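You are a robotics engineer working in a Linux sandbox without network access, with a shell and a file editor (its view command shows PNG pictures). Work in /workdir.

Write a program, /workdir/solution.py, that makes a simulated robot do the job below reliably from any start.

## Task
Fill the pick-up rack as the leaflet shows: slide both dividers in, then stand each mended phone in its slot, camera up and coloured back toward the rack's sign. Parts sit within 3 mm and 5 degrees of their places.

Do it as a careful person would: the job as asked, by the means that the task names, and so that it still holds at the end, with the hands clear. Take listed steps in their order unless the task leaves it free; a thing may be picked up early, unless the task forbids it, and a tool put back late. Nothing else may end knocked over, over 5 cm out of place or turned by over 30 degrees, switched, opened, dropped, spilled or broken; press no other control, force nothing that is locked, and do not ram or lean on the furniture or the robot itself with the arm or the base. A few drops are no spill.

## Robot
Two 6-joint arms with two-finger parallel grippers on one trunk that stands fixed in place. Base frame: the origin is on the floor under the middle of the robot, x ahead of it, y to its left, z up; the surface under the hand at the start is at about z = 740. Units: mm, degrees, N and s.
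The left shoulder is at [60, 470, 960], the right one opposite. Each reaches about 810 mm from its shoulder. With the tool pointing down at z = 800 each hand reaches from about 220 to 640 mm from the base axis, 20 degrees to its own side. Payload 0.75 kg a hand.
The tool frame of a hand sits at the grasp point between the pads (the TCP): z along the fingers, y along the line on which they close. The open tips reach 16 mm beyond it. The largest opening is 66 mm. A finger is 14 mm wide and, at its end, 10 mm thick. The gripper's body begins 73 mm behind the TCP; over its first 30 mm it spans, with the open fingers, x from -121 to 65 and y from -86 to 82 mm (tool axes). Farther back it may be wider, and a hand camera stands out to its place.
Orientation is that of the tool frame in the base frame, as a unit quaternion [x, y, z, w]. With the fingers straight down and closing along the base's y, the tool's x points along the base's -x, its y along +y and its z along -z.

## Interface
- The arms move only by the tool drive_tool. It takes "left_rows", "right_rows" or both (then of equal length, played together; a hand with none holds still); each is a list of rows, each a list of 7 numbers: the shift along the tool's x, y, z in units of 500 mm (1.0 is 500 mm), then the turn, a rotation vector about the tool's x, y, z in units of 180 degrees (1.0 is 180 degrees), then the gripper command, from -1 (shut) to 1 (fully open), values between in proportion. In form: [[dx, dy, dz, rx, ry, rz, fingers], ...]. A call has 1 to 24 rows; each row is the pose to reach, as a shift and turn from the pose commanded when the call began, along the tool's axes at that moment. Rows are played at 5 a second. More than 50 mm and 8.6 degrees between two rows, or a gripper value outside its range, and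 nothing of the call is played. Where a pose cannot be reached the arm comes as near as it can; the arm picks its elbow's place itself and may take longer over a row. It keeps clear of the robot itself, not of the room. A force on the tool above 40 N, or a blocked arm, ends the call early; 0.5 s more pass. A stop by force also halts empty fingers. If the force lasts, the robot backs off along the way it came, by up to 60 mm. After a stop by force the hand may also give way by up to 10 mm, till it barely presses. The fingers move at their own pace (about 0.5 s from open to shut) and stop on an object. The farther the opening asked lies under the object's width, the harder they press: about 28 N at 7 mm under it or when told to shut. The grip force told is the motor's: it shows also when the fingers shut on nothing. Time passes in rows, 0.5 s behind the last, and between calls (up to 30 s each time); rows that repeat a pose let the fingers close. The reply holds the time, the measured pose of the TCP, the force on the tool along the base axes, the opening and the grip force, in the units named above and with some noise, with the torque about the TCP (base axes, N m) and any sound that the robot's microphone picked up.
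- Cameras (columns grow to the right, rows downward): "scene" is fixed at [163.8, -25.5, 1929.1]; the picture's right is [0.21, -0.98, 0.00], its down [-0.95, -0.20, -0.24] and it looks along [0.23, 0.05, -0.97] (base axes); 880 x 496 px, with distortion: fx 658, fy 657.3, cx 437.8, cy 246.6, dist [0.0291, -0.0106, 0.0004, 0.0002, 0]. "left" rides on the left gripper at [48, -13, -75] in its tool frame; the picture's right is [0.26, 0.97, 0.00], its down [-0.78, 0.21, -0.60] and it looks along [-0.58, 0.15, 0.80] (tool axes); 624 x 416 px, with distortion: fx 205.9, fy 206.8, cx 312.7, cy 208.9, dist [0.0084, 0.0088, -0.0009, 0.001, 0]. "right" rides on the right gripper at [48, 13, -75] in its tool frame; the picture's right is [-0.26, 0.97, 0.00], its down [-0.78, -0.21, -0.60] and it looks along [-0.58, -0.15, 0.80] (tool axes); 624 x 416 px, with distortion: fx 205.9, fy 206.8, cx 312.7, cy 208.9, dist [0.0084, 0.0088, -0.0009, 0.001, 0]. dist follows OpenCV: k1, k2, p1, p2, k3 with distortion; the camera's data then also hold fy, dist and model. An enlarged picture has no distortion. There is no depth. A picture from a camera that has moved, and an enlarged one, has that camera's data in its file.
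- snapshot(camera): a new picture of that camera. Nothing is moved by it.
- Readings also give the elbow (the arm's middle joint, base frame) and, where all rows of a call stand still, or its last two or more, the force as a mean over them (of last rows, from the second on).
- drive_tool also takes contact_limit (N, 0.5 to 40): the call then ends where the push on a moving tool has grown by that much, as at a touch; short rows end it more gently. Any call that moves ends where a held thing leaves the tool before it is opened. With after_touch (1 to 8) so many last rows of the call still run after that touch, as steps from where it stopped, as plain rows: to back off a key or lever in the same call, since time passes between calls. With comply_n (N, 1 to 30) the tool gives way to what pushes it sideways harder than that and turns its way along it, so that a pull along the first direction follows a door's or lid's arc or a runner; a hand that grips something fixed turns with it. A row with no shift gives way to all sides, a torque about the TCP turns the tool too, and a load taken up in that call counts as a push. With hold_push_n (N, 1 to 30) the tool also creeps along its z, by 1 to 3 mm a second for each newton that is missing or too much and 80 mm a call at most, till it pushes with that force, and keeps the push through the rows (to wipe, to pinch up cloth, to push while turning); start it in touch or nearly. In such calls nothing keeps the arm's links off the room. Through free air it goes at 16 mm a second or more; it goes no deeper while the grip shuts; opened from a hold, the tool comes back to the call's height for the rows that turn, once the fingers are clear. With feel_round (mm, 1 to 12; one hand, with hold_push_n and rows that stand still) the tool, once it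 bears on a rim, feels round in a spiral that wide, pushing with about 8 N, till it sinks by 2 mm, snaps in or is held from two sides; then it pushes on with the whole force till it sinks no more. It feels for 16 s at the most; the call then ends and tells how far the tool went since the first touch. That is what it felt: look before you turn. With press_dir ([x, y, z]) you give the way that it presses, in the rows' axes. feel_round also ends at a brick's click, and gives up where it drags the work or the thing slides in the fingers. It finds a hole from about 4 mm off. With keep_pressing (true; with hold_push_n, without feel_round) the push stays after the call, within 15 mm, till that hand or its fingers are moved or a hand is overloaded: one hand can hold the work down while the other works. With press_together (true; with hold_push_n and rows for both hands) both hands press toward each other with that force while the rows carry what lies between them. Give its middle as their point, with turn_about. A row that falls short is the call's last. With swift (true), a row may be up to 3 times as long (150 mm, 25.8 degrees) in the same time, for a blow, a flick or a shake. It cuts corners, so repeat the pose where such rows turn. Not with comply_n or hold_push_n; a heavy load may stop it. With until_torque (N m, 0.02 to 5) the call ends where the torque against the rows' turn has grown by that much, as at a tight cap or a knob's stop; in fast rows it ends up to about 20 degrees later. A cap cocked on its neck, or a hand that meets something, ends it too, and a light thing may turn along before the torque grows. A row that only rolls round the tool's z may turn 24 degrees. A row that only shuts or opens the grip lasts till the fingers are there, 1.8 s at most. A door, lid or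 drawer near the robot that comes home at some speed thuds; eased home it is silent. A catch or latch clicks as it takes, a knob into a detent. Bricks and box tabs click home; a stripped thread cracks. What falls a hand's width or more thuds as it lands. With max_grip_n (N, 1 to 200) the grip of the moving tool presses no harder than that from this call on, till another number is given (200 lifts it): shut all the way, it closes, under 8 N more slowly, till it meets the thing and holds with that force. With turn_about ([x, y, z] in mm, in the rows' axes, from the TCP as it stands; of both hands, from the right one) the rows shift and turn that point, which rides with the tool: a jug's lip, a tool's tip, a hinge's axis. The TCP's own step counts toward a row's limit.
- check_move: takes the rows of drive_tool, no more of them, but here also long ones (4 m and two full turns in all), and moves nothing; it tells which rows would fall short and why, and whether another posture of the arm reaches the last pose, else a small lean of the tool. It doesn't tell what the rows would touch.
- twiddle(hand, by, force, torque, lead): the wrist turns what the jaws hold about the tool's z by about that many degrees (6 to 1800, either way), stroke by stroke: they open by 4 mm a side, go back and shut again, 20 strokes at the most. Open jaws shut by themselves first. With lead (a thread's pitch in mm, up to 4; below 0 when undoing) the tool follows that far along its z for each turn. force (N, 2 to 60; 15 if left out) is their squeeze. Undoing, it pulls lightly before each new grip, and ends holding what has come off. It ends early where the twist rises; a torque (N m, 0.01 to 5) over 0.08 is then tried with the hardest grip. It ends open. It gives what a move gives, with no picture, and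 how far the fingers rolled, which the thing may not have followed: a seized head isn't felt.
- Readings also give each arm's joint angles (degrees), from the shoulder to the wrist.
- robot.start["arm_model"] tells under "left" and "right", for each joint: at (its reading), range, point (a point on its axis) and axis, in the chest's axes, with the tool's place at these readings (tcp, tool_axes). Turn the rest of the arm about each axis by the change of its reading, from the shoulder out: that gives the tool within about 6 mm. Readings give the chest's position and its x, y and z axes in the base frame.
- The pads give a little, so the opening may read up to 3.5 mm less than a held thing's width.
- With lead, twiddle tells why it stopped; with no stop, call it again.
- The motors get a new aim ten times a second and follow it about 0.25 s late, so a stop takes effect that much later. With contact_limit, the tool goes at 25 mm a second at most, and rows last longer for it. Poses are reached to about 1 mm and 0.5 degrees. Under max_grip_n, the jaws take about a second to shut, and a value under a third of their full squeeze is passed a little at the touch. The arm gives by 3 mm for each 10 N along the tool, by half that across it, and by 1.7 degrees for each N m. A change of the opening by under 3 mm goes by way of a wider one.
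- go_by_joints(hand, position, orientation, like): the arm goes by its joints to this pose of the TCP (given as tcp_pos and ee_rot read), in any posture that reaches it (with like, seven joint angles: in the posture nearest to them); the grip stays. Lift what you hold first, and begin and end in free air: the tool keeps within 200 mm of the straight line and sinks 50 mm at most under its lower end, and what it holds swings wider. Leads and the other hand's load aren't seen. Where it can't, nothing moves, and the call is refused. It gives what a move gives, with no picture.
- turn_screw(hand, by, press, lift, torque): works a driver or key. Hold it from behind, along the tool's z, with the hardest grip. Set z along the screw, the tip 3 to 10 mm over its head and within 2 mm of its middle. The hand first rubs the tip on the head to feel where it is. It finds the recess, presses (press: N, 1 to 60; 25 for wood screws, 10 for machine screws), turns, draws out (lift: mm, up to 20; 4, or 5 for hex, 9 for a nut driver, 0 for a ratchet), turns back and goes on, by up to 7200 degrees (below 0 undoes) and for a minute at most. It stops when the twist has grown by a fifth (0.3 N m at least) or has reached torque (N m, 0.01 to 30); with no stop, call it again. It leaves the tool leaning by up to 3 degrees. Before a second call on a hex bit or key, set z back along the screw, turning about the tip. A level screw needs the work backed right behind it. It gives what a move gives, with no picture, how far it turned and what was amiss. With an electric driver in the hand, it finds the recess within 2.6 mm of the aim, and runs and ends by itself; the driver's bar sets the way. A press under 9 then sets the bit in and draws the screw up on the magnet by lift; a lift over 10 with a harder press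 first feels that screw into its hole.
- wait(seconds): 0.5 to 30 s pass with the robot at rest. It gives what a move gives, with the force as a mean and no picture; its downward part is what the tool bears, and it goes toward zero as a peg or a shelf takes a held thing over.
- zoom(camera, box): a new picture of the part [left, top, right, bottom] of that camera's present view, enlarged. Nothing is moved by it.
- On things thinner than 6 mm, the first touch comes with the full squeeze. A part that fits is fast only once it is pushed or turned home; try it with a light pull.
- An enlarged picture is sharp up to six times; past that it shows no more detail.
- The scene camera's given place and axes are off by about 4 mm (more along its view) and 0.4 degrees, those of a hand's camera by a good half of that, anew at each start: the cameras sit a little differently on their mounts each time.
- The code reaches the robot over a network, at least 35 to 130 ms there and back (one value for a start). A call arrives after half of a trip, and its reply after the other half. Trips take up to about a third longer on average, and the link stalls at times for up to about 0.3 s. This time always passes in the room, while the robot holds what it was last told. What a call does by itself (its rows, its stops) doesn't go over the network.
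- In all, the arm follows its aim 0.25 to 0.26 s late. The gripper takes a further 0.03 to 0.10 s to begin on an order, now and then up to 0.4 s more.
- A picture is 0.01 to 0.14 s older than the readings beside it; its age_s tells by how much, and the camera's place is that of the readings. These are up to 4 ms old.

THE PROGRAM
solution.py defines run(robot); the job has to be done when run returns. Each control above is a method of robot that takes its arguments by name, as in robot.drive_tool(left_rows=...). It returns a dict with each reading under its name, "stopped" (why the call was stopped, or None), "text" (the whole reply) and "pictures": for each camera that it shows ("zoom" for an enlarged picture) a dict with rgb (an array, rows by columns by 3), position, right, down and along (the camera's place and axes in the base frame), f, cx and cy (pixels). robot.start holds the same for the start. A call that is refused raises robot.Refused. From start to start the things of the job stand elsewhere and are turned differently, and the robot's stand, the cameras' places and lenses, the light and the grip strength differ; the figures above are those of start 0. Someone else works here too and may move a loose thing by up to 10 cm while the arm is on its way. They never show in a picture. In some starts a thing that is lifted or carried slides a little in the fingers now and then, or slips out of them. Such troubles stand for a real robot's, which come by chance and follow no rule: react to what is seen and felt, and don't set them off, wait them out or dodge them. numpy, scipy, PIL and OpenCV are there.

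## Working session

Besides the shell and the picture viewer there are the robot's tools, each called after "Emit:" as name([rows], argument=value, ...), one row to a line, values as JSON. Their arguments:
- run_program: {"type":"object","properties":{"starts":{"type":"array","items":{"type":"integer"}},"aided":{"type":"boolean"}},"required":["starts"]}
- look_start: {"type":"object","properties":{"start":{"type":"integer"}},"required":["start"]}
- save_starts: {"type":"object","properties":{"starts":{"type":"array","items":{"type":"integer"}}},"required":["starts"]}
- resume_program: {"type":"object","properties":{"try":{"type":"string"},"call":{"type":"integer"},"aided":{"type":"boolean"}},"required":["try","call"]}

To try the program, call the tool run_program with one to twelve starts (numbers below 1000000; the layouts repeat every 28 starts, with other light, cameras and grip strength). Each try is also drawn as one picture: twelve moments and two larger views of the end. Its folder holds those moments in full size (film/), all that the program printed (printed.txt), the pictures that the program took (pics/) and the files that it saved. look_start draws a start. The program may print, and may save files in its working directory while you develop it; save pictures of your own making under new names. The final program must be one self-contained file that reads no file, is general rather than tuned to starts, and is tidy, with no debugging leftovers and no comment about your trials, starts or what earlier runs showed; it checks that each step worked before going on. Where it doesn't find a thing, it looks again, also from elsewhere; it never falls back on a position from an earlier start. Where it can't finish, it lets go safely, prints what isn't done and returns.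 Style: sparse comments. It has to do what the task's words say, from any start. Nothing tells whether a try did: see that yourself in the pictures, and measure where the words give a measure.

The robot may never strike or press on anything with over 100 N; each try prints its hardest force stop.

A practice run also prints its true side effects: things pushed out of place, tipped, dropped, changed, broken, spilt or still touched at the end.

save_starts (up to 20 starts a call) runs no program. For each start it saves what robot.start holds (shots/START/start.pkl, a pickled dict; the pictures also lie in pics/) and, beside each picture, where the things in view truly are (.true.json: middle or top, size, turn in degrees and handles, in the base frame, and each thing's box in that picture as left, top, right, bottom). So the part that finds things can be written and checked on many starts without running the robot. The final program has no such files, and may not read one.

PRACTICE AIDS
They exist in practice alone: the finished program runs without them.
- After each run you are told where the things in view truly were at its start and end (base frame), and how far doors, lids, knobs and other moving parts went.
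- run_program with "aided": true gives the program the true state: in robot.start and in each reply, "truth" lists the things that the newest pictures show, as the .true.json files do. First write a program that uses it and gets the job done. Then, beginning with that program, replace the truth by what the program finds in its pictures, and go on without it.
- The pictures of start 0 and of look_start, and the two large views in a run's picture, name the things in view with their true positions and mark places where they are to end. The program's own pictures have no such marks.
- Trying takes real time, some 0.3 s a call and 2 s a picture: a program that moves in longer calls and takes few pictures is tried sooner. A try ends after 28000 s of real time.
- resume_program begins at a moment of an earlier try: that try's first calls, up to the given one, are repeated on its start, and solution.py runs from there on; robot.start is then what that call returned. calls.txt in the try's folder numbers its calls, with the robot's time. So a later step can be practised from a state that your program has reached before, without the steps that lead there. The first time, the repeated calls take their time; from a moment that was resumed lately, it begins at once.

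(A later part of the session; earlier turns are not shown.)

```bash
cd /workdir/dev; cat p6_control.py p7_plan.py
```

```text
# ---------------------------------------------------------------- moving and looking


class Trouble(Exception):
    """A step did not work."""


class Arm:
    """Joint angles q are as read; poses are true ones, as far as the calibration knows."""

    def __init__(self, side, start):
        self.side, self.errors = side, np.zeros(9)
        self.take(start)
        self.mount = self.lens = inv(forward(side, self.q)) @ View(start["pictures"][side]).told
        self.aim, self.opening = self.q.copy(), OPEN
        self.load = self.grasp = self.seized = None
        self.adrift, self.drags, self.askew = False, [6.0], 0
        self.lag = np.array([[0, 0.9, 0, 0, 0.2, 0], [0.15, 1.15, 0.5, 0.25, 0.3, 0.3], [0, 1.4, 0, 0, 0, 0]]).T
        self.doubt = np.array([np.diag([1.0, 0.03, 0.3])] * 6)

    def take(self, reply):
        self.told_angles = list(reply[self.side + "_joint angles"])
        self.q = np.delete(self.told_angles, 2) * MIRROR[self.side]
        self.width, self.upward_force = reply[self.side + "_gripper_width"], reply[self.side + "_wrist_force"][2]

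    def holds(self, grasp):
        return abs(self.width - grasp.width + 0.8) < min(4.5, 0.45 * grasp.width)

    def tool(self, q=None, errors=None):
        errors = self.errors if errors is None else errors
        T = forward(self.side, (self.q if q is None else q) + errors[..., :6])
        T[..., :3, 3] += errors[..., 6:]
        return T

    def joints(self, T):
        return inverse(self.side, shift(*-self.errors[6:]) @ T) - self.errors[:6]

    def load_pose(self):
        return self.tool() @ inv(self.grasp.G)

    def bones(self, q):
        elbow, wrist, T = links(self.side, q + self.errors[:6])
        chain = np.stack([(SHOULDER[self.side] + elbow) / 2, elbow, wrist, T[..., :3, 3] - 140 * T[..., :3, 2]], -2)
        return chain + self.errors[6:]

    def aims(self, path):
        """Commands that lead each joint by what its friction and sag will hold it back."""
        at, aim, way, out = self.q.copy(), self.aim.copy(), np.zeros(6), []
        for q in path:
            moves = abs(q - at) > 0.09
            way = np.where(moves, np.sign(q - at), way)
            aim = np.where(moves, q - (self.lag * lag_terms(q, way)).sum(1), aim)
            at = np.where(moves, q, at)
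            out.append(aim)
        return np.array(out), way

    def learn_lag(self, before, way):
        for j, terms in enumerate(lag_terms(self.q, way)):
            self.doubt[j] += np.diag([0.01, 0.002, 0.001]) * (1 + min(abs(self.q - before).max(), 30) / 3)
            surprise = np.clip(self.q[j] - self.aim[j] - terms @ self.lag[j], -1.2, 1.2)
            if way[j] and (abs(self.q[j] - before[j]) > 0.15 or surprise * way[j] < 0):
                gain = self.doubt[j] @ terms / (terms @ self.doubt[j] @ terms + 0.03)
                self.lag[j] += gain * surprise
                self.lag[j, 1] = np.clip(self.lag[j, 1], 0, 2.5)
                self.doubt[j] -= np.outer(gain, terms @ self.doubt[j])


def lag_terms(q, way):
    """For each joint an offset, friction against its way and sag; the last two grow with the shoulder's load."""
    load = np.array([0, np.sin(np.radians(q[1] + BEND)) - 0.6, 0, 0, 0, 0])
    return np.c_[np.ones(6), -way * (1 + 0.35 * load), load]


def row_lengths(side, path):
    """How many rows at full speed each leg of a path of joint angles takes."""
    T = forward(side, path)
    cosine = (np.einsum("nij,nij->n", T[1:, :3, :3], T[:-1, :3, :3]) - 1) / 2
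    return np.max([np.linalg.norm(np.diff(T[:, :3, 3], axis=0), axis=1) / 47,
                   np.degrees(np.arccos(cosine.clip(-1, 1))) / 8.2, abs(np.diff(path, axis=0)).max(1) / 12], 0)


def subdivide(path, step):
    return np.vstack([path[:1]] + [np.linspace(a, b, int(abs(b - a).max() / step) + 2)[1:]
                                   for a, b in zip(path[:-1], path[1:])])


class Calibration:
    """Joint zeros, base shifts and the scene camera's mount, fitted to each arm's sightings of one thing."""

    PARTS = {"left": np.arange(9), "right": np.arange(9, 18), "scene": np.arange(18, 24)}
    PRIOR = np.array(([1, 0.5, 0.5, 3, 2, 3, 3, 3, 3] * 2) + [4, 4, 6, 0.4, 0.4, 0.4]) ** -2.0

    def __init__(self, arms):
        self.arms, self.values, self.marks = arms, np.zeros(24), {}
        self.covariance = np.diag(1 / self.PRIOR)

    def camera(self, view, values=None):
        values = self.values[None, self.PARTS[view.camera]] if values is None else values
        if view.camera == "scene":
            return view.told @ np.array([twist(v) for v in values])
        return self.arms[view.camera].tool(view.q, values) @ self.arms[view.camera].lens

    def slopes(self, view, before, after):
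        """The twist of before @ camera @ after, and how it changes with the camera's values."""
        part = self.PARTS[view.camera]
        trials = self.values[part] + np.vstack([0 * part, 0.01 * np.eye(len(part))])
        r = untwist(before @ self.camera(view, trials) @ after)
        return r[0], (r[1:] - r[0]).T / 0.01

    def doubt(self, view):
        """Root of the spread of a camera's pose, in its own frame."""
        J, part = self.slopes(view, inv(view.T), np.eye(4))[1], self.PARTS[view.camera]
        rest = [0.1, 0.01] if view.camera == "scene" else [0.8, 0.25]
        return np.linalg.cholesky(J @ self.covariance[np.ix_(part, part)] @ J.T + np.diag(np.repeat(rest, 3) ** 2))

    def begin(self, arm, thing, view, fit):
        self.values[self.PARTS[arm.side]] = 0
        self.marks[arm.side] = SimpleNamespace(pose=view.T @ fit.M, level=thing.solid is RACK, sightings=[])
        self.add(arm, view, fit)

    def add(self, arm, view, fit):
        mark, far = self.marks[arm.side], view.camera == "scene"
        own = [0.2] * 3 + [0.05] * 3 if mark.level else [0.3] * 3 + ([4, 4, 0.3] if far else [0.7, 1.2, 0.2])
        ray = pose(rot(np.degrees(np.cross([0, 0, 1], unit(fit.M[:3, 3])))))
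        seen = [0.5, 0.5, 6 if mark.level else 15, 0.03, 0.03, 0.03] if far else [0.8] * 3 + [0.2] * 3
        root = spread((inv(fit.M) @ ray, seen), (np.eye(4), own))
        mark.sightings.append((view, fit.M, inv(root @ root.T + 4 * inv(fit.information + 1e-3 * np.eye(6)))))
        self.solve()
        view.T = self.camera(view)[0]

    def solve(self):
        marks = list(self.marks.values())
        for tolerance in 1e4, 300, 40, 20, 20:
            H = np.diag(np.r_[self.PRIOR, np.zeros(6 * len(marks))])
            pull = np.r_[-self.PRIOR * self.values, np.zeros(6 * len(marks))]
            for k, mark in enumerate(marks):
                own = np.arange(24 + 6 * k, 30 + 6 * k)
                if mark.level:
                    flat = pose(rz(heading(mark.pose)), [*mark.pose[:2, 3], TABLE])
                    H[own[2:5], own[2:5]] += 30
                    pull[own[2:5]] += 30 * untwist(inv(mark.pose) @ flat)[2:5]
                for view, M, weight in mark.sightings:
                    r, J = self.slopes(view, inv(mark.pose), M)
                    J, index = np.c_[J, -np.eye(6)], np.r_[self.PARTS[view.camera], own]
                    weight = weight / (1 + r @ weight @ r / tolerance)
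                    H[np.ix_(index, index)] += J.T @ weight @ J
                    pull[index] -= J.T @ weight @ r
            step = np.linalg.solve(H, pull)
            self.values += step[:24]
            for mark, d in zip(marks, step[24:].reshape(-1, 6)):
                mark.pose = mark.pose @ twist(d)
        self.covariance = inv(H)[:24, :24]
        for side, arm in self.arms.items():
            arm.errors = self.values[self.PARTS[side]]


class Rig:
    """The robot's arms and cameras."""

    def __init__(self, robot):
        self.robot = robot
        self.arms = {side: Arm(side, robot.start) for side in SIDES}
        self.left, self.right = self.arms.values()
        self.calibration = Calibration(self.arms)
        self.cameras = {name: View(picture) for name, picture in robot.start["pictures"].items()}
        self.gain = np.float32(1)

    def send(self, arm, aims):
        base = inv(forward(arm.side, arm.aim))
        fingers = float(np.clip(2 * arm.opening / OPEN - 1, -1, 1))
        rows = [[*(untwist(base @ T) / ([500] * 3 + [180] * 3)).tolist(), fingers] for T in forward(arm.side, aims)]
        try:
            reply = self.robot.drive_tool(**{arm.side + "_rows": rows})
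        except self.robot.Refused as refusal:
            raise Trouble(f"a move was refused: {refusal}")
        for each in self.arms.values():
            each.take(reply)
        arm.aim = (arm.q if reply["stopped"] else aims[-1]).copy()
        arm.adrift |= bool(reply["stopped"])
        if arm.load and not arm.holds(arm.grasp):
            thing, arm.load = arm.load, None
            raise Trouble(f"the {thing.name} has left the {arm.side} hand")
        return reply["stopped"]

    def anchor(self, arm):
        """Rows count from the commanded pose, which a stop changes. This sets it anew, in free air."""
        T = forward(arm.side, arm.aim)
        try:
            arm.take(self.robot.go_by_joints(hand=arm.side, position=T[:3, 3].tolist(), like=arm.told_angles,
                                             orientation=Rotation.from_matrix(T[:3, :3]).as_quat().tolist()))
            arm.adrift = False
        except self.robot.Refused:
            pass

    def drive(self, arm, path, speed=1.0, free=True):
        """Follows joint angles, easing in and out. Returns why it was stopped, if so."""
        before = arm.q.copy()
        fine = subdivide(np.vstack([arm.q, path]), 0.4)
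        aims, way = arm.aims(fine[1:])
        done = np.cumsum(row_lengths(arm.side, fine))
        asked = np.cumsum(row_lengths(arm.side, np.vstack([arm.aim, aims])))
        picks, i = [], -1
        while i < len(aims) - 1:
            at, led = (done[i], asked[i]) if picks else (0, 0)
            step = min(speed, 0.35 + 0.8 * at, 0.12 + 0.55 * (done[-1] - at))
            i = max(i + 1, min(np.searchsorted(done, at + step), np.searchsorted(asked, led + 1)) - 1)
            picks.append(i)
        for chunk in np.array_split(picks, (len(picks) - 1) // 21 + 1):
            stopped = self.send(arm, aims[chunk])
            if stopped:
                return stopped
        if free and not arm.adrift:
            arm.learn_lag(before, way)
        return None

    def line(self, arm, T, speed=0.5, free=True):
        """A straight move; free says that nothing is touched on the way."""
        start = arm.tool()
        count = int(max(np.divide(apart(start, T), (5, 2)))) + 1
        path = arm.joints(np.array([between(start, T, (k + 1) / count) for k in range(count)]))
        if (path < LOWEST - [5, 5, 10, 5, 9, 5]).any() or (path > HIGHEST + [5, 4, 8, 5, 4, 5]).any() or \
                abs(np.diff(path, axis=0, prepend=arm.q[None])).max() > 40:
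            raise Trouble(f"the {arm.side} arm cannot get there in a straight line")
        if self.drive(arm, path, speed, free):
            raise Trouble(f"the {arm.side} hand has met something")
        if free and start[2, 3] - T[2, 3] > 8:
            arm.drags = arm.drags[-5:] + [arm.upward_force]

    def settle(self, arm, T, miss, run_up=None, speed=0.4, free=True, tries=6):
        """Goes to a pose till miss() is under 1. Friction is most alike if it comes from run_up each time."""
        for attempt in range(tries):
            if miss() < 1 + 0.12 * attempt:
                return True
            if run_up is not None and attempt in (2, 4):
                self.line(arm, run_up, speed, free)
            self.line(arm, T, speed, free)
        return miss() < 2

    def grip(self, arm, opening):
        if opening != arm.opening:
            arm.opening = opening
            self.send(arm, np.array([arm.aim] * 2))

    def zoom(self, camera, points, margin=12):
        """An enlarged picture of these points."""
        full, arm = self.cameras[camera], self.arms.get(camera)
        if arm:
            full.T = arm.tool() @ arm.mount
        u = np.clip(full.project(points), 0, full.size)
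        middle = (u.max(0) + u.min(0)) / 2
        half = np.maximum((u.max(0) - u.min(0)) / 2 + margin, full.size / 12)
        corners = np.r_[np.maximum(middle - half, 0), np.minimum(middle + half, full.size)]
        picture = self.robot.zoom(camera=camera, box=[int(c) for c in corners])["pictures"]["zoom"]
        view = View(picture, np.float32(1) if arm else self.gain)
        view.camera = camera
        if arm:
            view.q = arm.q
            view.blockers = [(fingers_solid(arm.width, 0.6), inv(arm.lens))]
        view.T = self.calibration.camera(view)[0]
        return view


# ---------------------------------------------------------------- grasps and paths

Grasp = namedtuple("Grasp", "G width opening cost final", defaults=[False])
STANDOFF, BONE = 70.0, 42.0
TIPS = box(PAD_X - 5, PAD_X + 5, -34, 34, TIP, TIP)[::2]
PADS = shift(PAD_X, 0, TIP - 6)


def flat_grasp(angle, x, y, flip, cost=0.0):
    """Across a phone's thickness, with the fingertips at x, y; angle 0 comes from the camera end."""
    return Grasp(pose(rz(angle) @ rx(90) @ rz(flip), (x, y, 0)) @ shift(-PAD_X, 0, -TIP), 8.0, 32.0, cost)


def edge_grasp(angle, y, flip, cost=0.0):
    """Across a phone's width; angle 0 comes from the camera end, 90 from the back."""
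    return Grasp(pose(rx(90 + angle) @ rz(90 + flip), (0, y, 0)) @ shift(-PAD_X, 0, 9 - TIP), 59.0, OPEN, cost)


RELAYS = [flat_grasp(angle * side, x * side, y, flip, cost) for angle, x, y, cost, sides in (
    (180, 0, -22, 0.5, [1]), (180, 0, -38, 1.5, [1]), (0, 0, 26, 2, [1]), (0, 0, 38, 3, [1]),
    (150, -3, -24, 1, [1, -1]), (125, -5, -32, 1.5, [1, -1]), (90, 0, -32, 2, [1, -1]), (90, 0, 0, 1.5, [1, -1]),
    (90, 0, 32, 3, [1, -1]), (55, -5, 32, 3, [1, -1])) for side in sides for flip in (0, 180)]
FINALS = [flat_grasp(angle, -0.25 * angle, y, flip, abs(angle) / 10 + cost) for angle in range(-50, 51, 10)
          for y, cost in ((38, 0), (47, 3), (51, 8)) for flip in (0, 180)]
FINALS += [edge_grasp(angle, 46, flip, 9 + abs(angle) / 10) for angle in range(-40, 41, 10) for flip in (0, 180)]
TAKES = RELAYS + [grasp._replace(final=True) for grasp in FINALS]
TAKE_COSTS = np.array([8 + grasp.cost for grasp in TAKES])
DIVIDER_GRASPS = [Grasp(pose(rx(180 + angle) @ rz(90 + flip), (0, 21, 83 + abs(angle) / 10)) @ shift(-PAD_X, 0, -TIP),
                        3.0, 26.0, abs(angle) / 10 + max(angle, 0) / 10 + cost, True)
                  for angle in range(-40, 41, 10) for flip, cost in ((0, 6), (180, 0))]
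TOP_OPTIONS = np.array(list(product((0, 10, -10, 20, -20, 30, -30, 40, -40, 48, -48), (0, 14, -14, 28, -28, 42, -42),
                                    (0, 4, -4, 8, -8, 13, -13), (0, 180))))
TOP_FRAMES = np.array([pose(ry(roll)) @ edge_grasp(90 + tilt, y, flip).G for tilt, y, roll, flip in TOP_OPTIONS])


def bite(G):
    """How far down a lying phone's sides the higher fingertip reaches."""
    depth = 4 + np.sign(G[..., 2:3, 2]) * apply(G, TIPS)[..., 2]
    return depth.reshape(*G.shape[:-2], 2, 2).max(-2).min(-1)


def top_grasps(T):
    """Grasps across the width of a lying phone that keep the fingertips off what it lies on."""
    G = pose(ry(0 if T[2, 2] > 0 else 180)) @ TOP_FRAMES
    tilt, y, roll, _ = TOP_OPTIONS.T
    bottom = T[2, 3] + T[2, 1] * G[:, 1, 3] - 4 - 30 * abs(T[2, 0])
    floor = bottom - np.clip(bottom - TABLE - 4, -0.4, 5.5)
    tool = T @ G
    deeper = np.minimum((floor - apply(tool, TIPS)[..., 2].min(1)) / np.minimum(tool[:, 2, 2], -0.1), 3)
    G[:, :3, 3] += deeper[:, None] * G[:, :3, 2]
    cost = (tilt / 18) ** 2 + (y / 14) ** 2 + abs(roll) / 2 + 2 * np.clip(7.5 - bite(G), 0, 9)
    return [Grasp(G[k], 59.0, OPEN, cost[k]) for k in np.flatnonzero((bite(G) > 4.5) & (tool[:, 2, 2] < -0.4))]


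def squared(G):
    """Shut fingers bring a thing to their middle and turn it flat against their pads."""
    axis = np.round(G[:3, 1]) @ G[:3, :3]
    turn = PADS @ pose(rot(np.degrees(np.cross(axis, [0, 1, 0])))) @ inv(PADS)
    held = turn @ inv(G)
    held[1, 3] = 0
    return inv(held)


def hand_gap(solid, T, opening, spare=8):
    """Room between a solid and a hand at these poses; the hand's body is given more to spare."""
    hand = hand_model(round(opening))
    return np.minimum(solid.distance(apply(T, hand.fingers)).min(-1),
                      solid.distance(apply(T, hand.body)).min(-1) - spare)


def overlap(solid, grasp):
    """How far back from a grasp the fingers are clear of the thing, whatever their opening."""
    back = np.arange(0, STANDOFF, 2)
    T = grasp.G @ np.array([shift(z=-d) for d in back])
    gap = solid.distance(apply(T, hand_model(round(grasp.width / 2)).fingers)).min(-1)
    return back[gap < 4].max(initial=0) + 2


def meeting_costs(giver, wanted):
    """What it costs to pass a phone on to each wanted one of TAKES; infinite where the hands have no room."""
    gap = np.zeros(len(TAKES))
    for opening in {taker.opening for taker in TAKES}:
        group = np.flatnonzero(wanted & [taker.opening == opening for taker in TAKES])
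        gap[group] = np.inf
        for back in 0, 30, 60:
            T = inv(giver.G) @ np.array([taker.G for taker in TAKES])[group]
            for mine, theirs, where in (giver.opening, opening, T), (opening, giver.opening, inv(T)):
                room = hand_gap(hand_model(round(mine)).solid, where @ shift(z=-back), theirs)
                gap[group] = np.minimum(gap[group], room)
            group = group[gap[group] > 6]
    return np.where(gap > 6, TAKE_COSTS + np.clip(16 - gap, 0, 10) / 2, np.inf)


@lru_cache(None)
def relay_table():
    return np.array([meeting_costs(giver, np.ones(len(TAKES), bool)) for giver in RELAYS])


def costs_to_go(final_costs):
    """For each giving hand, the cost from each of TAKES in the other hand to a phone that is seated."""
    count = len(RELAYS)
    in_left, in_right = np.full(len(TAKES), np.inf), np.r_[np.full(count, np.inf), final_costs]
    for _ in range(2):
        in_left[:count] = (relay_table() + in_right).min(1)
        in_right[:count] = (relay_table() + in_left).min(1)
    return {"left": in_right, "right": in_left}


def bone_points(bones):
    share = np.linspace(0, 1, 8)[:, None]
    return (bones[..., :-1, None, :] * (1 - share) + bones[..., 1:, None, :] * share).reshape(*bones.shape[:-2], -1, 3)


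def arm_pieces(arm, q=None, opening=None):
    q = arm.q if q is None else q
    ball = box(-1, 1, -1, 1, -1, 1) * 0.8 * BONE
    bones = arm.bones(q)
    hand = hand_model(round(arm.width if opening is None else opening))
    return [apply(arm.tool(q), piece) for piece in hand.solid.corners] + \
        [np.vstack([a + ball, b + ball]) for a, b in zip(bones[:-1], bones[1:])]


def arm_gap(world, arm, q, opening, grasp=None, load=None, spare=8):
    T = arm.tool(q)
    gap = np.minimum(hand_gap(world, T, opening, spare), world.distance(bone_points(arm.bones(q))).min(-1) - BONE)
    if load:
        gap = np.minimum(gap, world.distance(apply(T @ inv(grasp.G), load.hull_points)).min(-1))
    return gap


def duration(a, b):
    return (abs(b - a) / [5, 5, 6, 9, 8, 9]).max(-1) + 0.02 * abs(b - a).sum(-1)


def find_path(world, arm, goal, safe_area, rng, margin=25):
    """Joint angles from where the arm is to the goal, clear of the world. A load keeps over the safe area."""
    def gaps(q):
        return arm_gap(world, arm, q, max(arm.width, arm.opening), arm.grasp, arm.load)

    ends = np.array([arm.q, goal])
    end_gaps, end_poses = gaps(ends), arm.tool(ends)
    nodes = list(ends)
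    for T in end_poses:
        out = unit((T[:3, 3] - SHOULDER[arm.side]) * [1, 1, 0])
        for up, back, pitch in product((0, 45, 100, 170), (0, 60, 140), (0, 15, 35)):
            nodes.append(arm.joints(pose(rot(np.cross(out, [0, 0, pitch])) @ T[:3, :3],
                                         T[:3, 3] - back * out + [0, 0, up])))
    nodes = np.array(nodes)
    pairs = nodes[rng.integers(len(nodes), size=(2, 80))]
    nodes = np.vstack([nodes, pairs[0] + rng.random((80, 6)) * (pairs[1] - pairs[0])])

    def clear(q):
        T = arm.tool(q)
        away = np.linalg.norm(T[:, None, :3, 3] - end_poses[:, :3, 3], axis=2) + abs(q[:, None] - ends).max(2)
        return gaps(q) > np.minimum(margin, (np.minimum(end_gaps - 1.5, 0.7 * end_gaps) + 0.1 * away).min(1))

    nodes = nodes[np.isfinite(strain(nodes)) | (np.arange(len(nodes)) < 2)]
    nodes = nodes[clear(nodes) | (np.arange(len(nodes)) < 2)]
    cost = duration(nodes[:, None], nodes) + 1
    if arm.load:
        at = (arm.tool((nodes[:, None] + nodes) / 2) @ inv(arm.grasp.G))[..., :3, 3]
        cost *= 1 + safe_area.distance(at).clip(0) / 40
    checked = set()
    while len(checked) < 600:
        length, previous = dijkstra(cost, indices=1, return_predecessors=True)
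        if not np.isfinite(length[0]):
            break
        route = [0]
        while route[-1] != 1:
            route.append(previous[route[-1]])
        fresh = [leg for leg in map(frozenset, zip(route, route[1:])) if leg not in checked]
        if not fresh:
            return nodes[route[1:]]
        checked.add(fresh[0])
        i, j = fresh[0]
        q = subdivide(nodes[[i, j]], 1.5)
        if not (clear(q[::5]).all() and clear(q).all()):
            cost[i, j] = cost[j, i] = np.inf
    raise Trouble(f"no clear way for the {arm.side} arm")
```

```bash
cd /workdir/dev; cat p8_bench.py; sed -n 1,230p p9_job.py
```

```text
# ---------------------------------------------------------------- what stands where

PRINTER = Solid([box(-53, 53, -58, 58, 0, 74)])
STAND = Solid([box(-7, 7, -37, 37, -4, 16)])
PLATFORM = box(-300, 215, -750, 750, 0, 850)
ROUGH, FAIR, FINE = np.array([[4, 4, 5, 7, 7, 4], [2, 2, 5, 6, 6, 1.5], [1, 1, 1, 1.5, 1.5, 0.7]], float)
NUDGED, STANDING, UPRIGHT = np.array([[8, 8, 1, 1, 1, 4], [4, 5, 3, 0.3, 2.5, 2], [4, 4, 5, 0.7, 1.4, 2.4]])


class Thing:
    def __init__(self, name, solid, colour, place=None):
        self.name, self.solid, self.colour, self.place = name, solid, colour, place
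        self.pose = self.doubt = self.home = self.seat = None
        self.misses, self.end, self.checked, self.sought = [], 0.0, False, False
        self.block = box(*np.c_[solid.points.min(0), solid.points.max(0)].ravel())
        self.hull_points = lattice(self.block, 20)
        if solid is not PHONE:
            self.block = solid.points[ConvexHull(solid.points).vertices]

    def expect(self, T, doubt=FINE):
        self.pose, self.doubt = T, doubt

    def points(self):
        return apply(self.pose, self.block)

    def weigh_ends(self, evidence):
        """Adds to the evidence that a phone's lenses lie at its +y end, and turns its frame if they do not."""
        turn = pose(rz(180 * (self.end + evidence < 0)))
        self.pose, self.end = self.pose @ turn, abs(self.end + evidence)
        return turn

    def error(self):
        """How far it stands from its place, in mm and degrees."""
        middle = shift(*self.block.mean(0))
        return apart(self.seat @ middle, self.place @ middle)

    def in_place(self, distance=3.0, angle=5.0):
        return self.checked and self.error()[0] < distance and self.error()[1] < angle


class Bench:
    def __init__(self, rig):
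        self.rig, self.calibration = rig, rig.calibration
        self.rack = Thing("rack", RACK, "rack")
        self.dividers = [Thing(f"{which} divider", DIVIDER, "divider", shift(x, 0, GROOVE_FLOOR))
                         for which, x in (("left", -GROOVE_X), ("right", GROOVE_X))]
        self.rows = [[Thing(f"{colour} phone", PHONE, colour, pose(rx(90), (x, y, floor + 62.5)))
                      for colour, x in zip(colours, SLOT_X)]
                     for colours, y, floor in zip(LEAFLET, SLOT_Y, SLOT_FLOORS)]
        self.phones = sum(self.rows, [])
        self.things = [self.rack] + self.phones + self.dividers
        self.fixtures, self.edge, self.spots = [], AREA[0, :2], []

    def holder(self, thing):
        return next((arm for arm in self.rig.arms.values() if arm.load is thing), None)

    def resting(self, *but):
        return [t for t in self.things if t.pose is not None and t not in but and not self.holder(t)]

    def riders(self, thing):
        return [t for t in self.things if thing is self.rack and t.seat is not None]

    def extent(self, thing):
        return np.vstack([apply(t.pose, t.hull_points) for t in [thing] + self.riders(thing)])

    def world(self, arms=(), but=(), floor=TABLE + 40):
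        """Everything in the way, these arms included. The floor covers small clutter."""
        pieces = [box(200, 1100, -900, 1200, 0, floor), PLATFORM] + self.fixtures
        for thing in self.resting(*but):
            if thing is self.rack and floor <= TABLE:
                pieces += [apply(thing.pose, piece) for piece in RACK.corners]
            elif thing.points()[:, 2].max() > floor:
                pieces.append(thing.points())
        for arm in arms:
            pieces += arm_pieces(arm)
            if arm.load and arm.load not in but:
                pieces.append(apply(arm.load_pose(), arm.load.block))
        return Solid(pieces)

    def zoom(self, camera, points, margin=12):
        """An enlarged picture in which the arms are known to hide things."""
        view = self.rig.zoom(camera, points, margin)
        for arm in self.rig.arms.values():
            if arm.side != camera:
                view.blockers.append((Solid(arm_pieces(arm)), inv(view.T)))
        return view

    def fit(self, thing, view, T, root):
        M, own = inv(view.T) @ T, view.blockers
        u = view.project(apply(T, thing.block))
        view.blockers = list(own)
        for other in self.things:
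            where = T @ other.seat if other in self.riders(thing) else other.pose
            if self.holder(other):
                where = self.holder(other).load_pose()
            if other is not thing and where is not None:
                v = view.project(apply(where, other.block))
                if (v.max(0) > u.min(0)).all() and (v.min(0) < u.max(0)).all():
                    view.blockers.append((other.solid, inv(view.T) @ where))
        if thing.solid is DIVIDER and thing.seat is None and not self.holder(thing):
            view.blockers.append((STAND, M))
        fit = fit_rack(view, M, root) if thing is self.rack else \
            fit_outline(view, thing.solid, M, root, COLOURS[thing.colour])
        colour = 0.0
        if thing.solid is DIVIDER or thing.solid is PHONE and not shows_screen(fit.M):
            colour = unlike(tone(view.colour_of(thing.solid, fit.M)), tone(COLOURS[thing.colour]))
        view.blockers = own
        return fit._replace(quality=fit.quality / max(1, colour / (4 if self.holder(thing) else 2.2)))

    def measure(self, thing, view):
        """Fits a thing at rest near where it is believed to be, and failing that a little way off."""
        camera = inv(thing.pose) @ view.T, self.calibration.doubt(view)
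        fit = self.fit(thing, view, thing.pose, spread((np.eye(4), thing.doubt), camera))
        if fit.quality < (0.62 if thing is self.rack else 0.72):
            wider = self.fit(thing, view, thing.pose, spread((np.eye(4), thing.doubt), camera, (np.eye(4), NUDGED)))
            if wider.quality > max(fit.quality + 0.07, 0.6):
                return wider
        return fit

    def note(self, thing, view, fit):
        thing.pose = view.T @ fit.M
        if thing is self.rack:
            thing.doubt = 0.4 * FINE
            for each in self.riders(thing):
                each.pose = thing.pose @ each.seat
        elif thing.solid is DIVIDER:
            # In its stand a divider's foot is level.
            level = pose(rx(-np.degrees(np.arcsin(thing.pose[2, 1]))))
            thing.pose = thing.pose @ shift(z=80) @ level @ shift(z=-80)
            thing.doubt = STANDING * (1 if view.camera == "scene" else 0.5)
        elif view.camera != "scene":
            thing.doubt = FINE
        else:
            ray = thing.pose[:3, 3] - view.T[:3, 3]
            thing.pose[:3, 3] = view.T[:3, 3] + ray * (LEVEL - 2 - view.T[2, 3]) / ray[2]

    def from_above(self, thing):
        view = self.zoom("scene", thing.points(), 10)
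        fit = self.measure(thing, view)
        if fit.quality < 0.48:
            raise Trouble(f"the {thing.name} is not where it was")
        return view, fit

    def free(self, top, *but):
        """Where on the table no other known thing shows."""
        taken = np.zeros(top.seen.shape, np.float32)
        for points in self.fixtures + [t.points() for t in self.resting(*but)]:
            taken += top.shape(points)
        return (cv2.dilate(taken, np.ones((3, 3))) == 0) & top.seen

    def on_table(self, top, margin=0):
        return (top.points[..., :2] > self.edge - margin).all(2)

    def survey_table(self, top):
        """Finds the table's edges, its empty spots and the leaflets that lean at its back."""
        green = top.likeness("table") > 0.4
        self.spots = top.points[cv2.blur(np.float32(green), (56, 56)) > 0.95, :2]
        self.edge = top.points[np.argmax(green.sum(1) > 60), np.argmax(green.sum(0) > 25), :2]
        paper = (top.likeness("white") > 0.3) & self.on_table(top, -10) & self.free(top)
        count, labels = cv2.connectedComponents(paper.astype(np.uint8))
        for P in (top.points[labels == k, :2] for k in range(1, count)):
            if P[:, 0].max() > 760 and np.ptp(P[:, 1]) > 140:
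                P = P[P[:, 0] < P[:, 0].min() + 90]
                P = np.c_[P[ConvexHull(P).vertices], np.full(len(ConvexHull(P).vertices), TABLE)]
                self.fixtures.append(np.vstack([P, P + [110, 0, 280], P + [250, 0, 0]]))

    def survey_printer(self, top):
        likeness = np.maximum(top.likeness("printer"), 0.5 * top.likeness("white")) * self.free(top)
        score, T = top.match(likeness * self.on_table(top), PRINTER.points, [shift(z=TABLE)], 1)[0]
        if score > 0.22:
            fit = fit_outline(top.view, PRINTER, inv(top.view.T) @ T, np.diag([9, 9, 0.1, 0.1, 0.1, 4]),
                              COLOURS["printer"])
            self.fixtures.append(apply(top.view.T @ fit.M, PRINTER.points * 1.04) if fit.quality > 0.5 else
                                 apply(T, PRINTER.points * 1.12))

    def find(self, thing, top, face_down=False):
        """Searches the table for a thing and checks the likely places in enlarged pictures."""
        riders, phone = self.riders(thing), thing.solid is PHONE
        height = {RACK: TABLE, PHONE: LEVEL, DIVIDER: TABLE + 4}[thing.solid]
        colours = ["screen"] if face_down else [t.colour for t in [thing] + riders]
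        points = np.vstack([thing.block] + [apply(t.seat, t.block) for t in riders])
        likeness = top.likeness(*colours) * self.free(top, thing, *riders)
        likeness *= self.on_table(top, 75 if thing is self.rack else 15)
        if thing.solid is DIVIDER:
            likeness = cv2.dilate(likeness, np.ones((3, 3)))
        best = 0.45 if riders else 0.5, None, None
        span = 360 if riders or thing.solid is DIVIDER else 180
        for score, T in top.match(likeness, points, stances(height, 8, span, ry(180 * face_down)), 4):
            if score < 0.05 or best[0] > (0.58 if thing is self.rack else 0.72):
                break
            view = self.zoom(top.view.camera, apply(T, points), 10)
            close = TopView(view)
            T = close.match(close.likeness(*colours) * self.free(close, thing, *riders), points,
                            [pose(rz(a) @ T[:3, :3], (0, 0, height)) for a in range(-12, 13, 3)], 1, T[:2, 3])[0][1]
            for flip in (0,) if phone else (0, 180):
                fit = self.fit(thing, view, T @ pose(rz(flip)), np.diag(ROUGH if phone else UPRIGHT))
                merit = fit.quality * (plainness(view, fit.M) ** 0.5 if phone else 1)
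                best = max(best, (merit, view, fit), key=lambda b: b[0])
        _, view, fit = best
        if view is None:
            return False
        thing.doubt, thing.end = FAIR, 0.0
        self.note(thing, view, fit)
        if phone:
            thing.weigh_ends(camera_end(view, fit.M))
        return True

    def overview(self, camera="scene"):
        return TopView(self.zoom(camera, lattice(AREA, 60), 0))

    def survey_rack(self, top):
        if self.rack.pose is not None:
            view = self.zoom("scene", self.extent(self.rack))
            fit = self.measure(self.rack, view)
            if fit.quality > 0.55:
                return self.note(self.rack, view, fit)
        self.find(self.rack, top)

    def survey(self):
        """Finds the rack and all that lies loose, from the scene camera. What an arm hides is taken to stay put."""
        if not self.fixtures:
            self.rig.gain = self.rig.gain * self.overview().white_balance()
        top = self.overview()
        loose = [t for t in self.phones + self.dividers if t.seat is None and not self.holder(t)]
        loose = [t for t in loose if t.pose is None or not top.view.hidden(apply(inv(top.view.T), t.points())).any()]
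        for thing in loose:
            thing.expect(None)
        self.fixtures = []
        self.survey_rack(top)
        self.survey_table(top)
        for thing in loose:
            self.find(thing, top)
        self.survey_printer(top)


# ---------------------------------------------------------------- the hands' skills

PARK = {"left": pose(rz(45) @ ry(180), (290, 700, 1030)), "right": pose(rz(-45) @ ry(180), (290, -700, 1030))}
CARRY = {"left": [-48, 18, 78, 0, 84], "right": [62, 35, 55, 0, 85]}


def cheapest(costs, fits):
    return next((k for k in np.argsort(costs)[:np.isfinite(costs).sum()] if fits(k)), None)


class Hands:
    def __init__(self, robot):
        self.rig = Rig(robot)
        self.bench = Bench(self.rig)
        self.left, self.right = self.arms = self.rig.left, self.rig.right
        self.rack, self.rng = self.bench.rack, np.random.default_rng(0)

    def other(self, arm):
        return self.left if arm is self.right else self.right

    def go(self, arm, T, floor=TABLE + 40):
        world = self.bench.world([self.other(arm)], floor=floor)
        x, y = self.bench.edge
        over_table = Solid([box(x + 90, 640, y + 120, 480, 0, 1000)])
        for speed in 0.8 if arm.load else 1, 0.4, 0.3:
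            if not self.rig.drive(arm, find_path(world, arm, arm.joints(T), over_table, self.rng), speed):
                if arm.adrift and arm_gap(world, arm, arm.q, arm.width, arm.grasp, arm.load) > 10:
                    self.rig.anchor(arm)
                return
            if arm.q[2] > 65:
                break
        raise Trouble(f"the {arm.side} arm was stopped on its way")

    def park(self, arm, floor=TABLE + 40):
        """Out of the way; a load stays over the table."""
        T = arm.tool(np.r_[CARRY[arm.side], arm.q[5]]) if arm.load else PARK[arm.side]
        if apart(arm.tool(), T)[0] > 50:
            self.go(arm, T, floor)

    def go_to_view(self, arm, target, distance, wanted):
        """Takes a camera to a roomy place to see a point from; wanted rates joint angles and camera poses."""
        self.park(self.other(arm))
        turn = Rotation.from_euler("ZYZ", self.rng.uniform([-180, 125, -180], [180, 180, 180], (2000, 3)), True)
        C = np.array([pose(R) for R in turn.as_matrix()]) @ arm.lens
        C[:, :3, 3] = target - C[:, :3, :3] @ unit(np.array([0, -0.46, 1])) * distance
        q, world = arm.joints(C @ inv(arm.lens)), self.bench.world([self.other(arm)])
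        best = cheapest(strain(q) + duration(q, arm.q) / 30 + wanted(q, C),
                        lambda k: arm_gap(world, arm, q[k], OPEN) > 45)
        if best is None:
            raise Trouble(f"no place for the {arm.side} camera to look from")
        self.go(arm, arm.tool(q[best]))

    def look(self, arm, thing, least=0.55):
        """Measures a thing at rest with a hand's camera."""
        here = SimpleNamespace(camera=arm.side, q=arm.q, T=arm.tool() @ arm.lens)
        slack = np.linalg.norm(self.rig.calibration.doubt(here)[3:])
        view = self.bench.zoom(arm.side, self.bench.extent(thing), 14 + 9 * slack)
        fit = self.bench.measure(thing, view)
        if fit.quality < least:
            raise Trouble(f"the {thing.name} is not where it was")
        self.bench.note(thing, view, fit)
        return view, fit

    def fit_lens(self, arm):
        """The camera's true place on the hand, from how it sees the fingers."""
        fingers = np.vstack([TIPS * [1, 0, 9], TIPS * [1, 1.6, -1]])
        view = self.rig.zoom(arm.side, apply(arm.tool(), fingers))
        view.blockers = []
        return fit_outline(view, fingers_solid(arm.width), inv(arm.mount), np.diag([2] * 3 + [0.05] * 3),
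                           COLOURS["finger"])

    def calibrate(self, arm, thing, distance):
        """Looks at one thing from five different postures; the scene camera shows that it stayed put."""
        lenses, visited, failures, calibration = [], [], 0, self.rig.calibration

        def novelty(q, C):
            if not visited:
                return abs(q[:, 3:] - [0, 80, 0]).sum(1) / 50
            return -np.linalg.norm((q[:, None] - visited) / [20, 20, 30, 30, 15, 80], axis=2).min(1).clip(0, 4)

        above, before = self.bench.from_above(thing)
        calibration.begin(arm, thing, above, before)
        self.bench.note(thing, above, before)
        self.rig.grip(arm, OPEN)
        while len(visited) - failures < 5:
            self.go_to_view(arm, thing.points().mean(0), distance, novelty)
            visited.append(arm.q)
            if len(lenses) < 3:
                lenses.append(self.fit_lens(arm))
                best = max(lenses, key=lambda fit: fit.quality)
                arm.lens = inv(best.M) if best.quality > 0.5 else arm.mount
            try:
                view, fit = self.look(arm, thing, 0.66 - 0.03 * failures)
                calibration.add(arm, view, fit)
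                self.bench.note(thing, view, fit)
            except Trouble:
                failures += 1
                if failures > 3:
                    raise
        self.park(arm)
        after = self.bench.from_above(thing)[1]
        bearings = [unit(apply(fit.M, thing.block).mean(0)) for fit in (before, after)]
        if np.linalg.norm(bearings[0] - bearings[1]) * after.M[2, 3] > 3:
            raise Trouble(f"the {thing.name} has moved")

    def inspect_load(self, arm, free=True):
        """Measures how the load lies in the fingers: as it was seized, slid a little or, in free air, turned far."""
        thing, grasp = arm.load, arm.grasp
        view = self.bench.zoom(arm.side, apply(arm.load_pose(), thing.hull_points), 30)

        def attempt(slide, turn=0):
            G = arm.seized @ PADS @ pose(ry(turn)) @ inv(PADS)
            root = spread((G @ PADS, [1.2 * slide, 0.8, slide, 3.5 if grasp.width > 20 else 0.6, 1.3 * slide, 0.6]))
            return self.bench.fit(thing, view, view.T @ inv(arm.lens) @ inv(G), root)

        fit = still = attempt(1)
        slid = attempt(6)
        if slid.quality > max(still.quality + 0.04, 0.7 * still.quality + 0.25):
            fit = slid
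        if fit.quality < 0.5 and free:
            view = self.bench.zoom(arm.side, apply(arm.tool(), box(-90, 90, -50, 50, -20, 120)))
            turned = max((attempt(7, turn) for turn in range(-80, 81, 20)), key=lambda fit: fit.quality)
            fit = turned if turned.quality > 0.6 else fit
        arm.askew = arm.askew + 1 if fit.quality < 0.35 else 0
        if arm.askew:
            raise Trouble(f"the {thing.name} lies askew in the {arm.side} hand")
        arm.grasp = grasp._replace(G=inv(arm.lens @ fit.M))
        if fit is not still:
            arm.seized = arm.grasp.G
        thing.pose = arm.load_pose()

    def close_on(self, arm, thing, grasp, look):
        """From the standoff: looks again, moves in and shuts the fingers."""
        clear, wide = overlap(thing.solid, grasp), grasp.width > 20
        tips = TIPS * [1, grasp.opening / OPEN, 1]
        self.rig.line(arm, thing.pose @ grasp.G @ shift(z=-clear - 10))
        look()
        T = thing.pose @ grasp.G

        def miss(back, tolerance):
            return abs((apply(shift(z=back) @ inv(T) @ arm.tool(), tips) - tips) / tolerance).max()

        self.rig.settle(arm, T @ shift(z=-clear), lambda: miss(clear, [4, 1.3 if wide else 2.5, 4]),
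                        T @ shift(z=-clear - 12))
        try:
            spare = np.clip(bite(grasp.G) - 6, 1.2, 4) if wide else 3
            if not self.rig.settle(arm, T, lambda: miss(0, [6, 2.5, spare]), speed=0.25, free=False, tries=3):
                raise Trouble(f"the fingers do not get round the {thing.name}")
            G = inv(thing.pose) @ arm.tool()
            self.rig.grip(arm, 0)
            if not arm.holds(grasp):
                raise Trouble(f"the fingers did not get the {thing.name}")
        except Trouble:
            thing.misses.append(T)
            self.let_go(arm, grasp.opening, clear + 25)
            raise
        arm.load, arm.seized, arm.askew = thing, squared(G), 0
        arm.grasp = grasp._replace(G=arm.seized)
        thing.seat, thing.checked, thing.sought = None, False, False
        thing.expect(arm.load_pose())

    def let_go(self, arm, opening, distance):
        arm.load = None
        self.rig.grip(arm, opening)
        self.rig.line(arm, arm.tool() @ shift(z=-distance), 0.4, free=False)

    def put_back(self, arm):
        """Sets the load down where it was found or on an empty spot, as low and as level as the grip allows."""
        thing, G, opening = arm.load, arm.grasp.G, arm.grasp.opening
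        level = apply(thing.home, thing.block)[:, 2].min()
        if thing.solid is DIVIDER:
            P = thing.home @ np.array([pose(rx(lean)) for lean in range(-40, 41, 4)])
        else:
            tilts = self.rng.normal(size=(3000, 3)) * [1, 1, 0] * self.rng.choice([1, 12, 35], (3000, 1))
            P = np.array([pose(rz(self.rng.uniform(0, 360)) @ rot(tilt) @ ry(self.rng.choice([0, 180])))
                          for tilt in tilts])
            P[:, :2, 3] = self.rng.choice([thing.home[:2, 3], *self.bench.spots], len(P))
            level = np.where((P[:, :2, 3] == thing.home[:2, 3]).all(1), level, TABLE)
        lowest = apply(P, np.vstack([thing.block, apply(G, hand_model(round(opening)).solid.points)]))[..., 2].min(1)
        P[:, 2, 3] += level + 2 - lowest
        q = arm.joints(np.array([P @ G, shift(z=50) @ P @ G, P @ G @ shift(z=-40)]))
        cost = strain(q).max(0) + (P[:, 2, 3] - level) / 2 + 9 * (P[:, 2, 2] < 0)
        cost += np.linalg.norm(P[:, :2, 3] - thing.home[:2, 3], axis=1) / 60
        world = self.bench.world([self.other(arm)], floor=TABLE - 30)
        best = cheapest(cost, lambda k: arm_gap(world, arm, q[:, k], opening).min() > 0)
        if best is None:
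            raise Trouble(f"no way to lay the {thing.name} down")
        self.go(arm, shift(z=50) @ P[best] @ G)
        self.rig.line(arm, P[best] @ G, 0.2, free=False)
        thing.expect(None)
        self.let_go(arm, opening, 40)

    def in_the_air(self):
        """Many poses of a load over the table, and the place that is best for it."""
        P = np.array([pose(R) for R in Rotation.random(3000, self.rng).as_matrix()])
        middle = np.array([self.bench.edge[0] + 200, 0, 880])
        P[:, :3, 3] = middle + self.rng.uniform([-70, -120, 0], [90, 160, 170], (3000, 3))
        return P, middle

    def show(self, arm):
        """Holds a phone's back up to the scene camera to tell which end has the lenses."""
        self.park(self.other(arm))
        thing, P, world = arm.load, self.in_the_air()[0], self.bench.world([self.other(arm)])
        q = arm.joints(P @ arm.grasp.G)
        eye = unit(self.rig.cameras["scene"].T[:3, 3] - P[:, :3, 3])
        best = cheapest(strain(q) + duration(q, arm.q) / 20 + 15 * (1 - (P[:, :3, 2] * eye).sum(1)),
                        lambda k: arm_gap(world, arm, q[k], OPEN, arm.grasp, thing) > 30)
        if best is None:
            raise Trouble(f"no way to show the {thing.name}")
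        self.go(arm, arm.tool(q[best]))
        self.inspect_load(arm)
        thing.expect(arm.load_pose(), ROUGH)
        view, fit = self.bench.from_above(thing)
        turn = thing.weigh_ends(camera_end(view, fit.M))
        arm.seized, arm.grasp = turn @ arm.seized, arm.grasp._replace(G=turn @ arm.grasp.G)
        thing.end += 0.4

    def meeting(self, giver, taker, grasp):
        """A pose of the load over the table that both hands reach with ease, or None."""
        (P, middle), world = self.in_the_air(), self.bench.world()
        for scale in 1, 0.5, 0:
            q = [arm.joints(np.array([P @ G, P @ G @ shift(z=-STANDOFF)]))
                 for arm, G in ((giver, giver.grasp.G), (taker, grasp.G))]
            cost = strain(q[0]).max(0) + strain(q[1]).max(0) + duration(q[0][0], giver.q) / 12
            cost += np.linalg.norm((P[:, :3, 3] - middle) / [70, 150, 50], axis=1)
            best = np.argsort(cost)[:80]
            gap = np.minimum(arm_gap(world, giver, q[0][:, best], OPEN, giver.grasp, giver.load),
                             arm_gap(world, taker, q[1][:, best], OPEN)).min(0)
```

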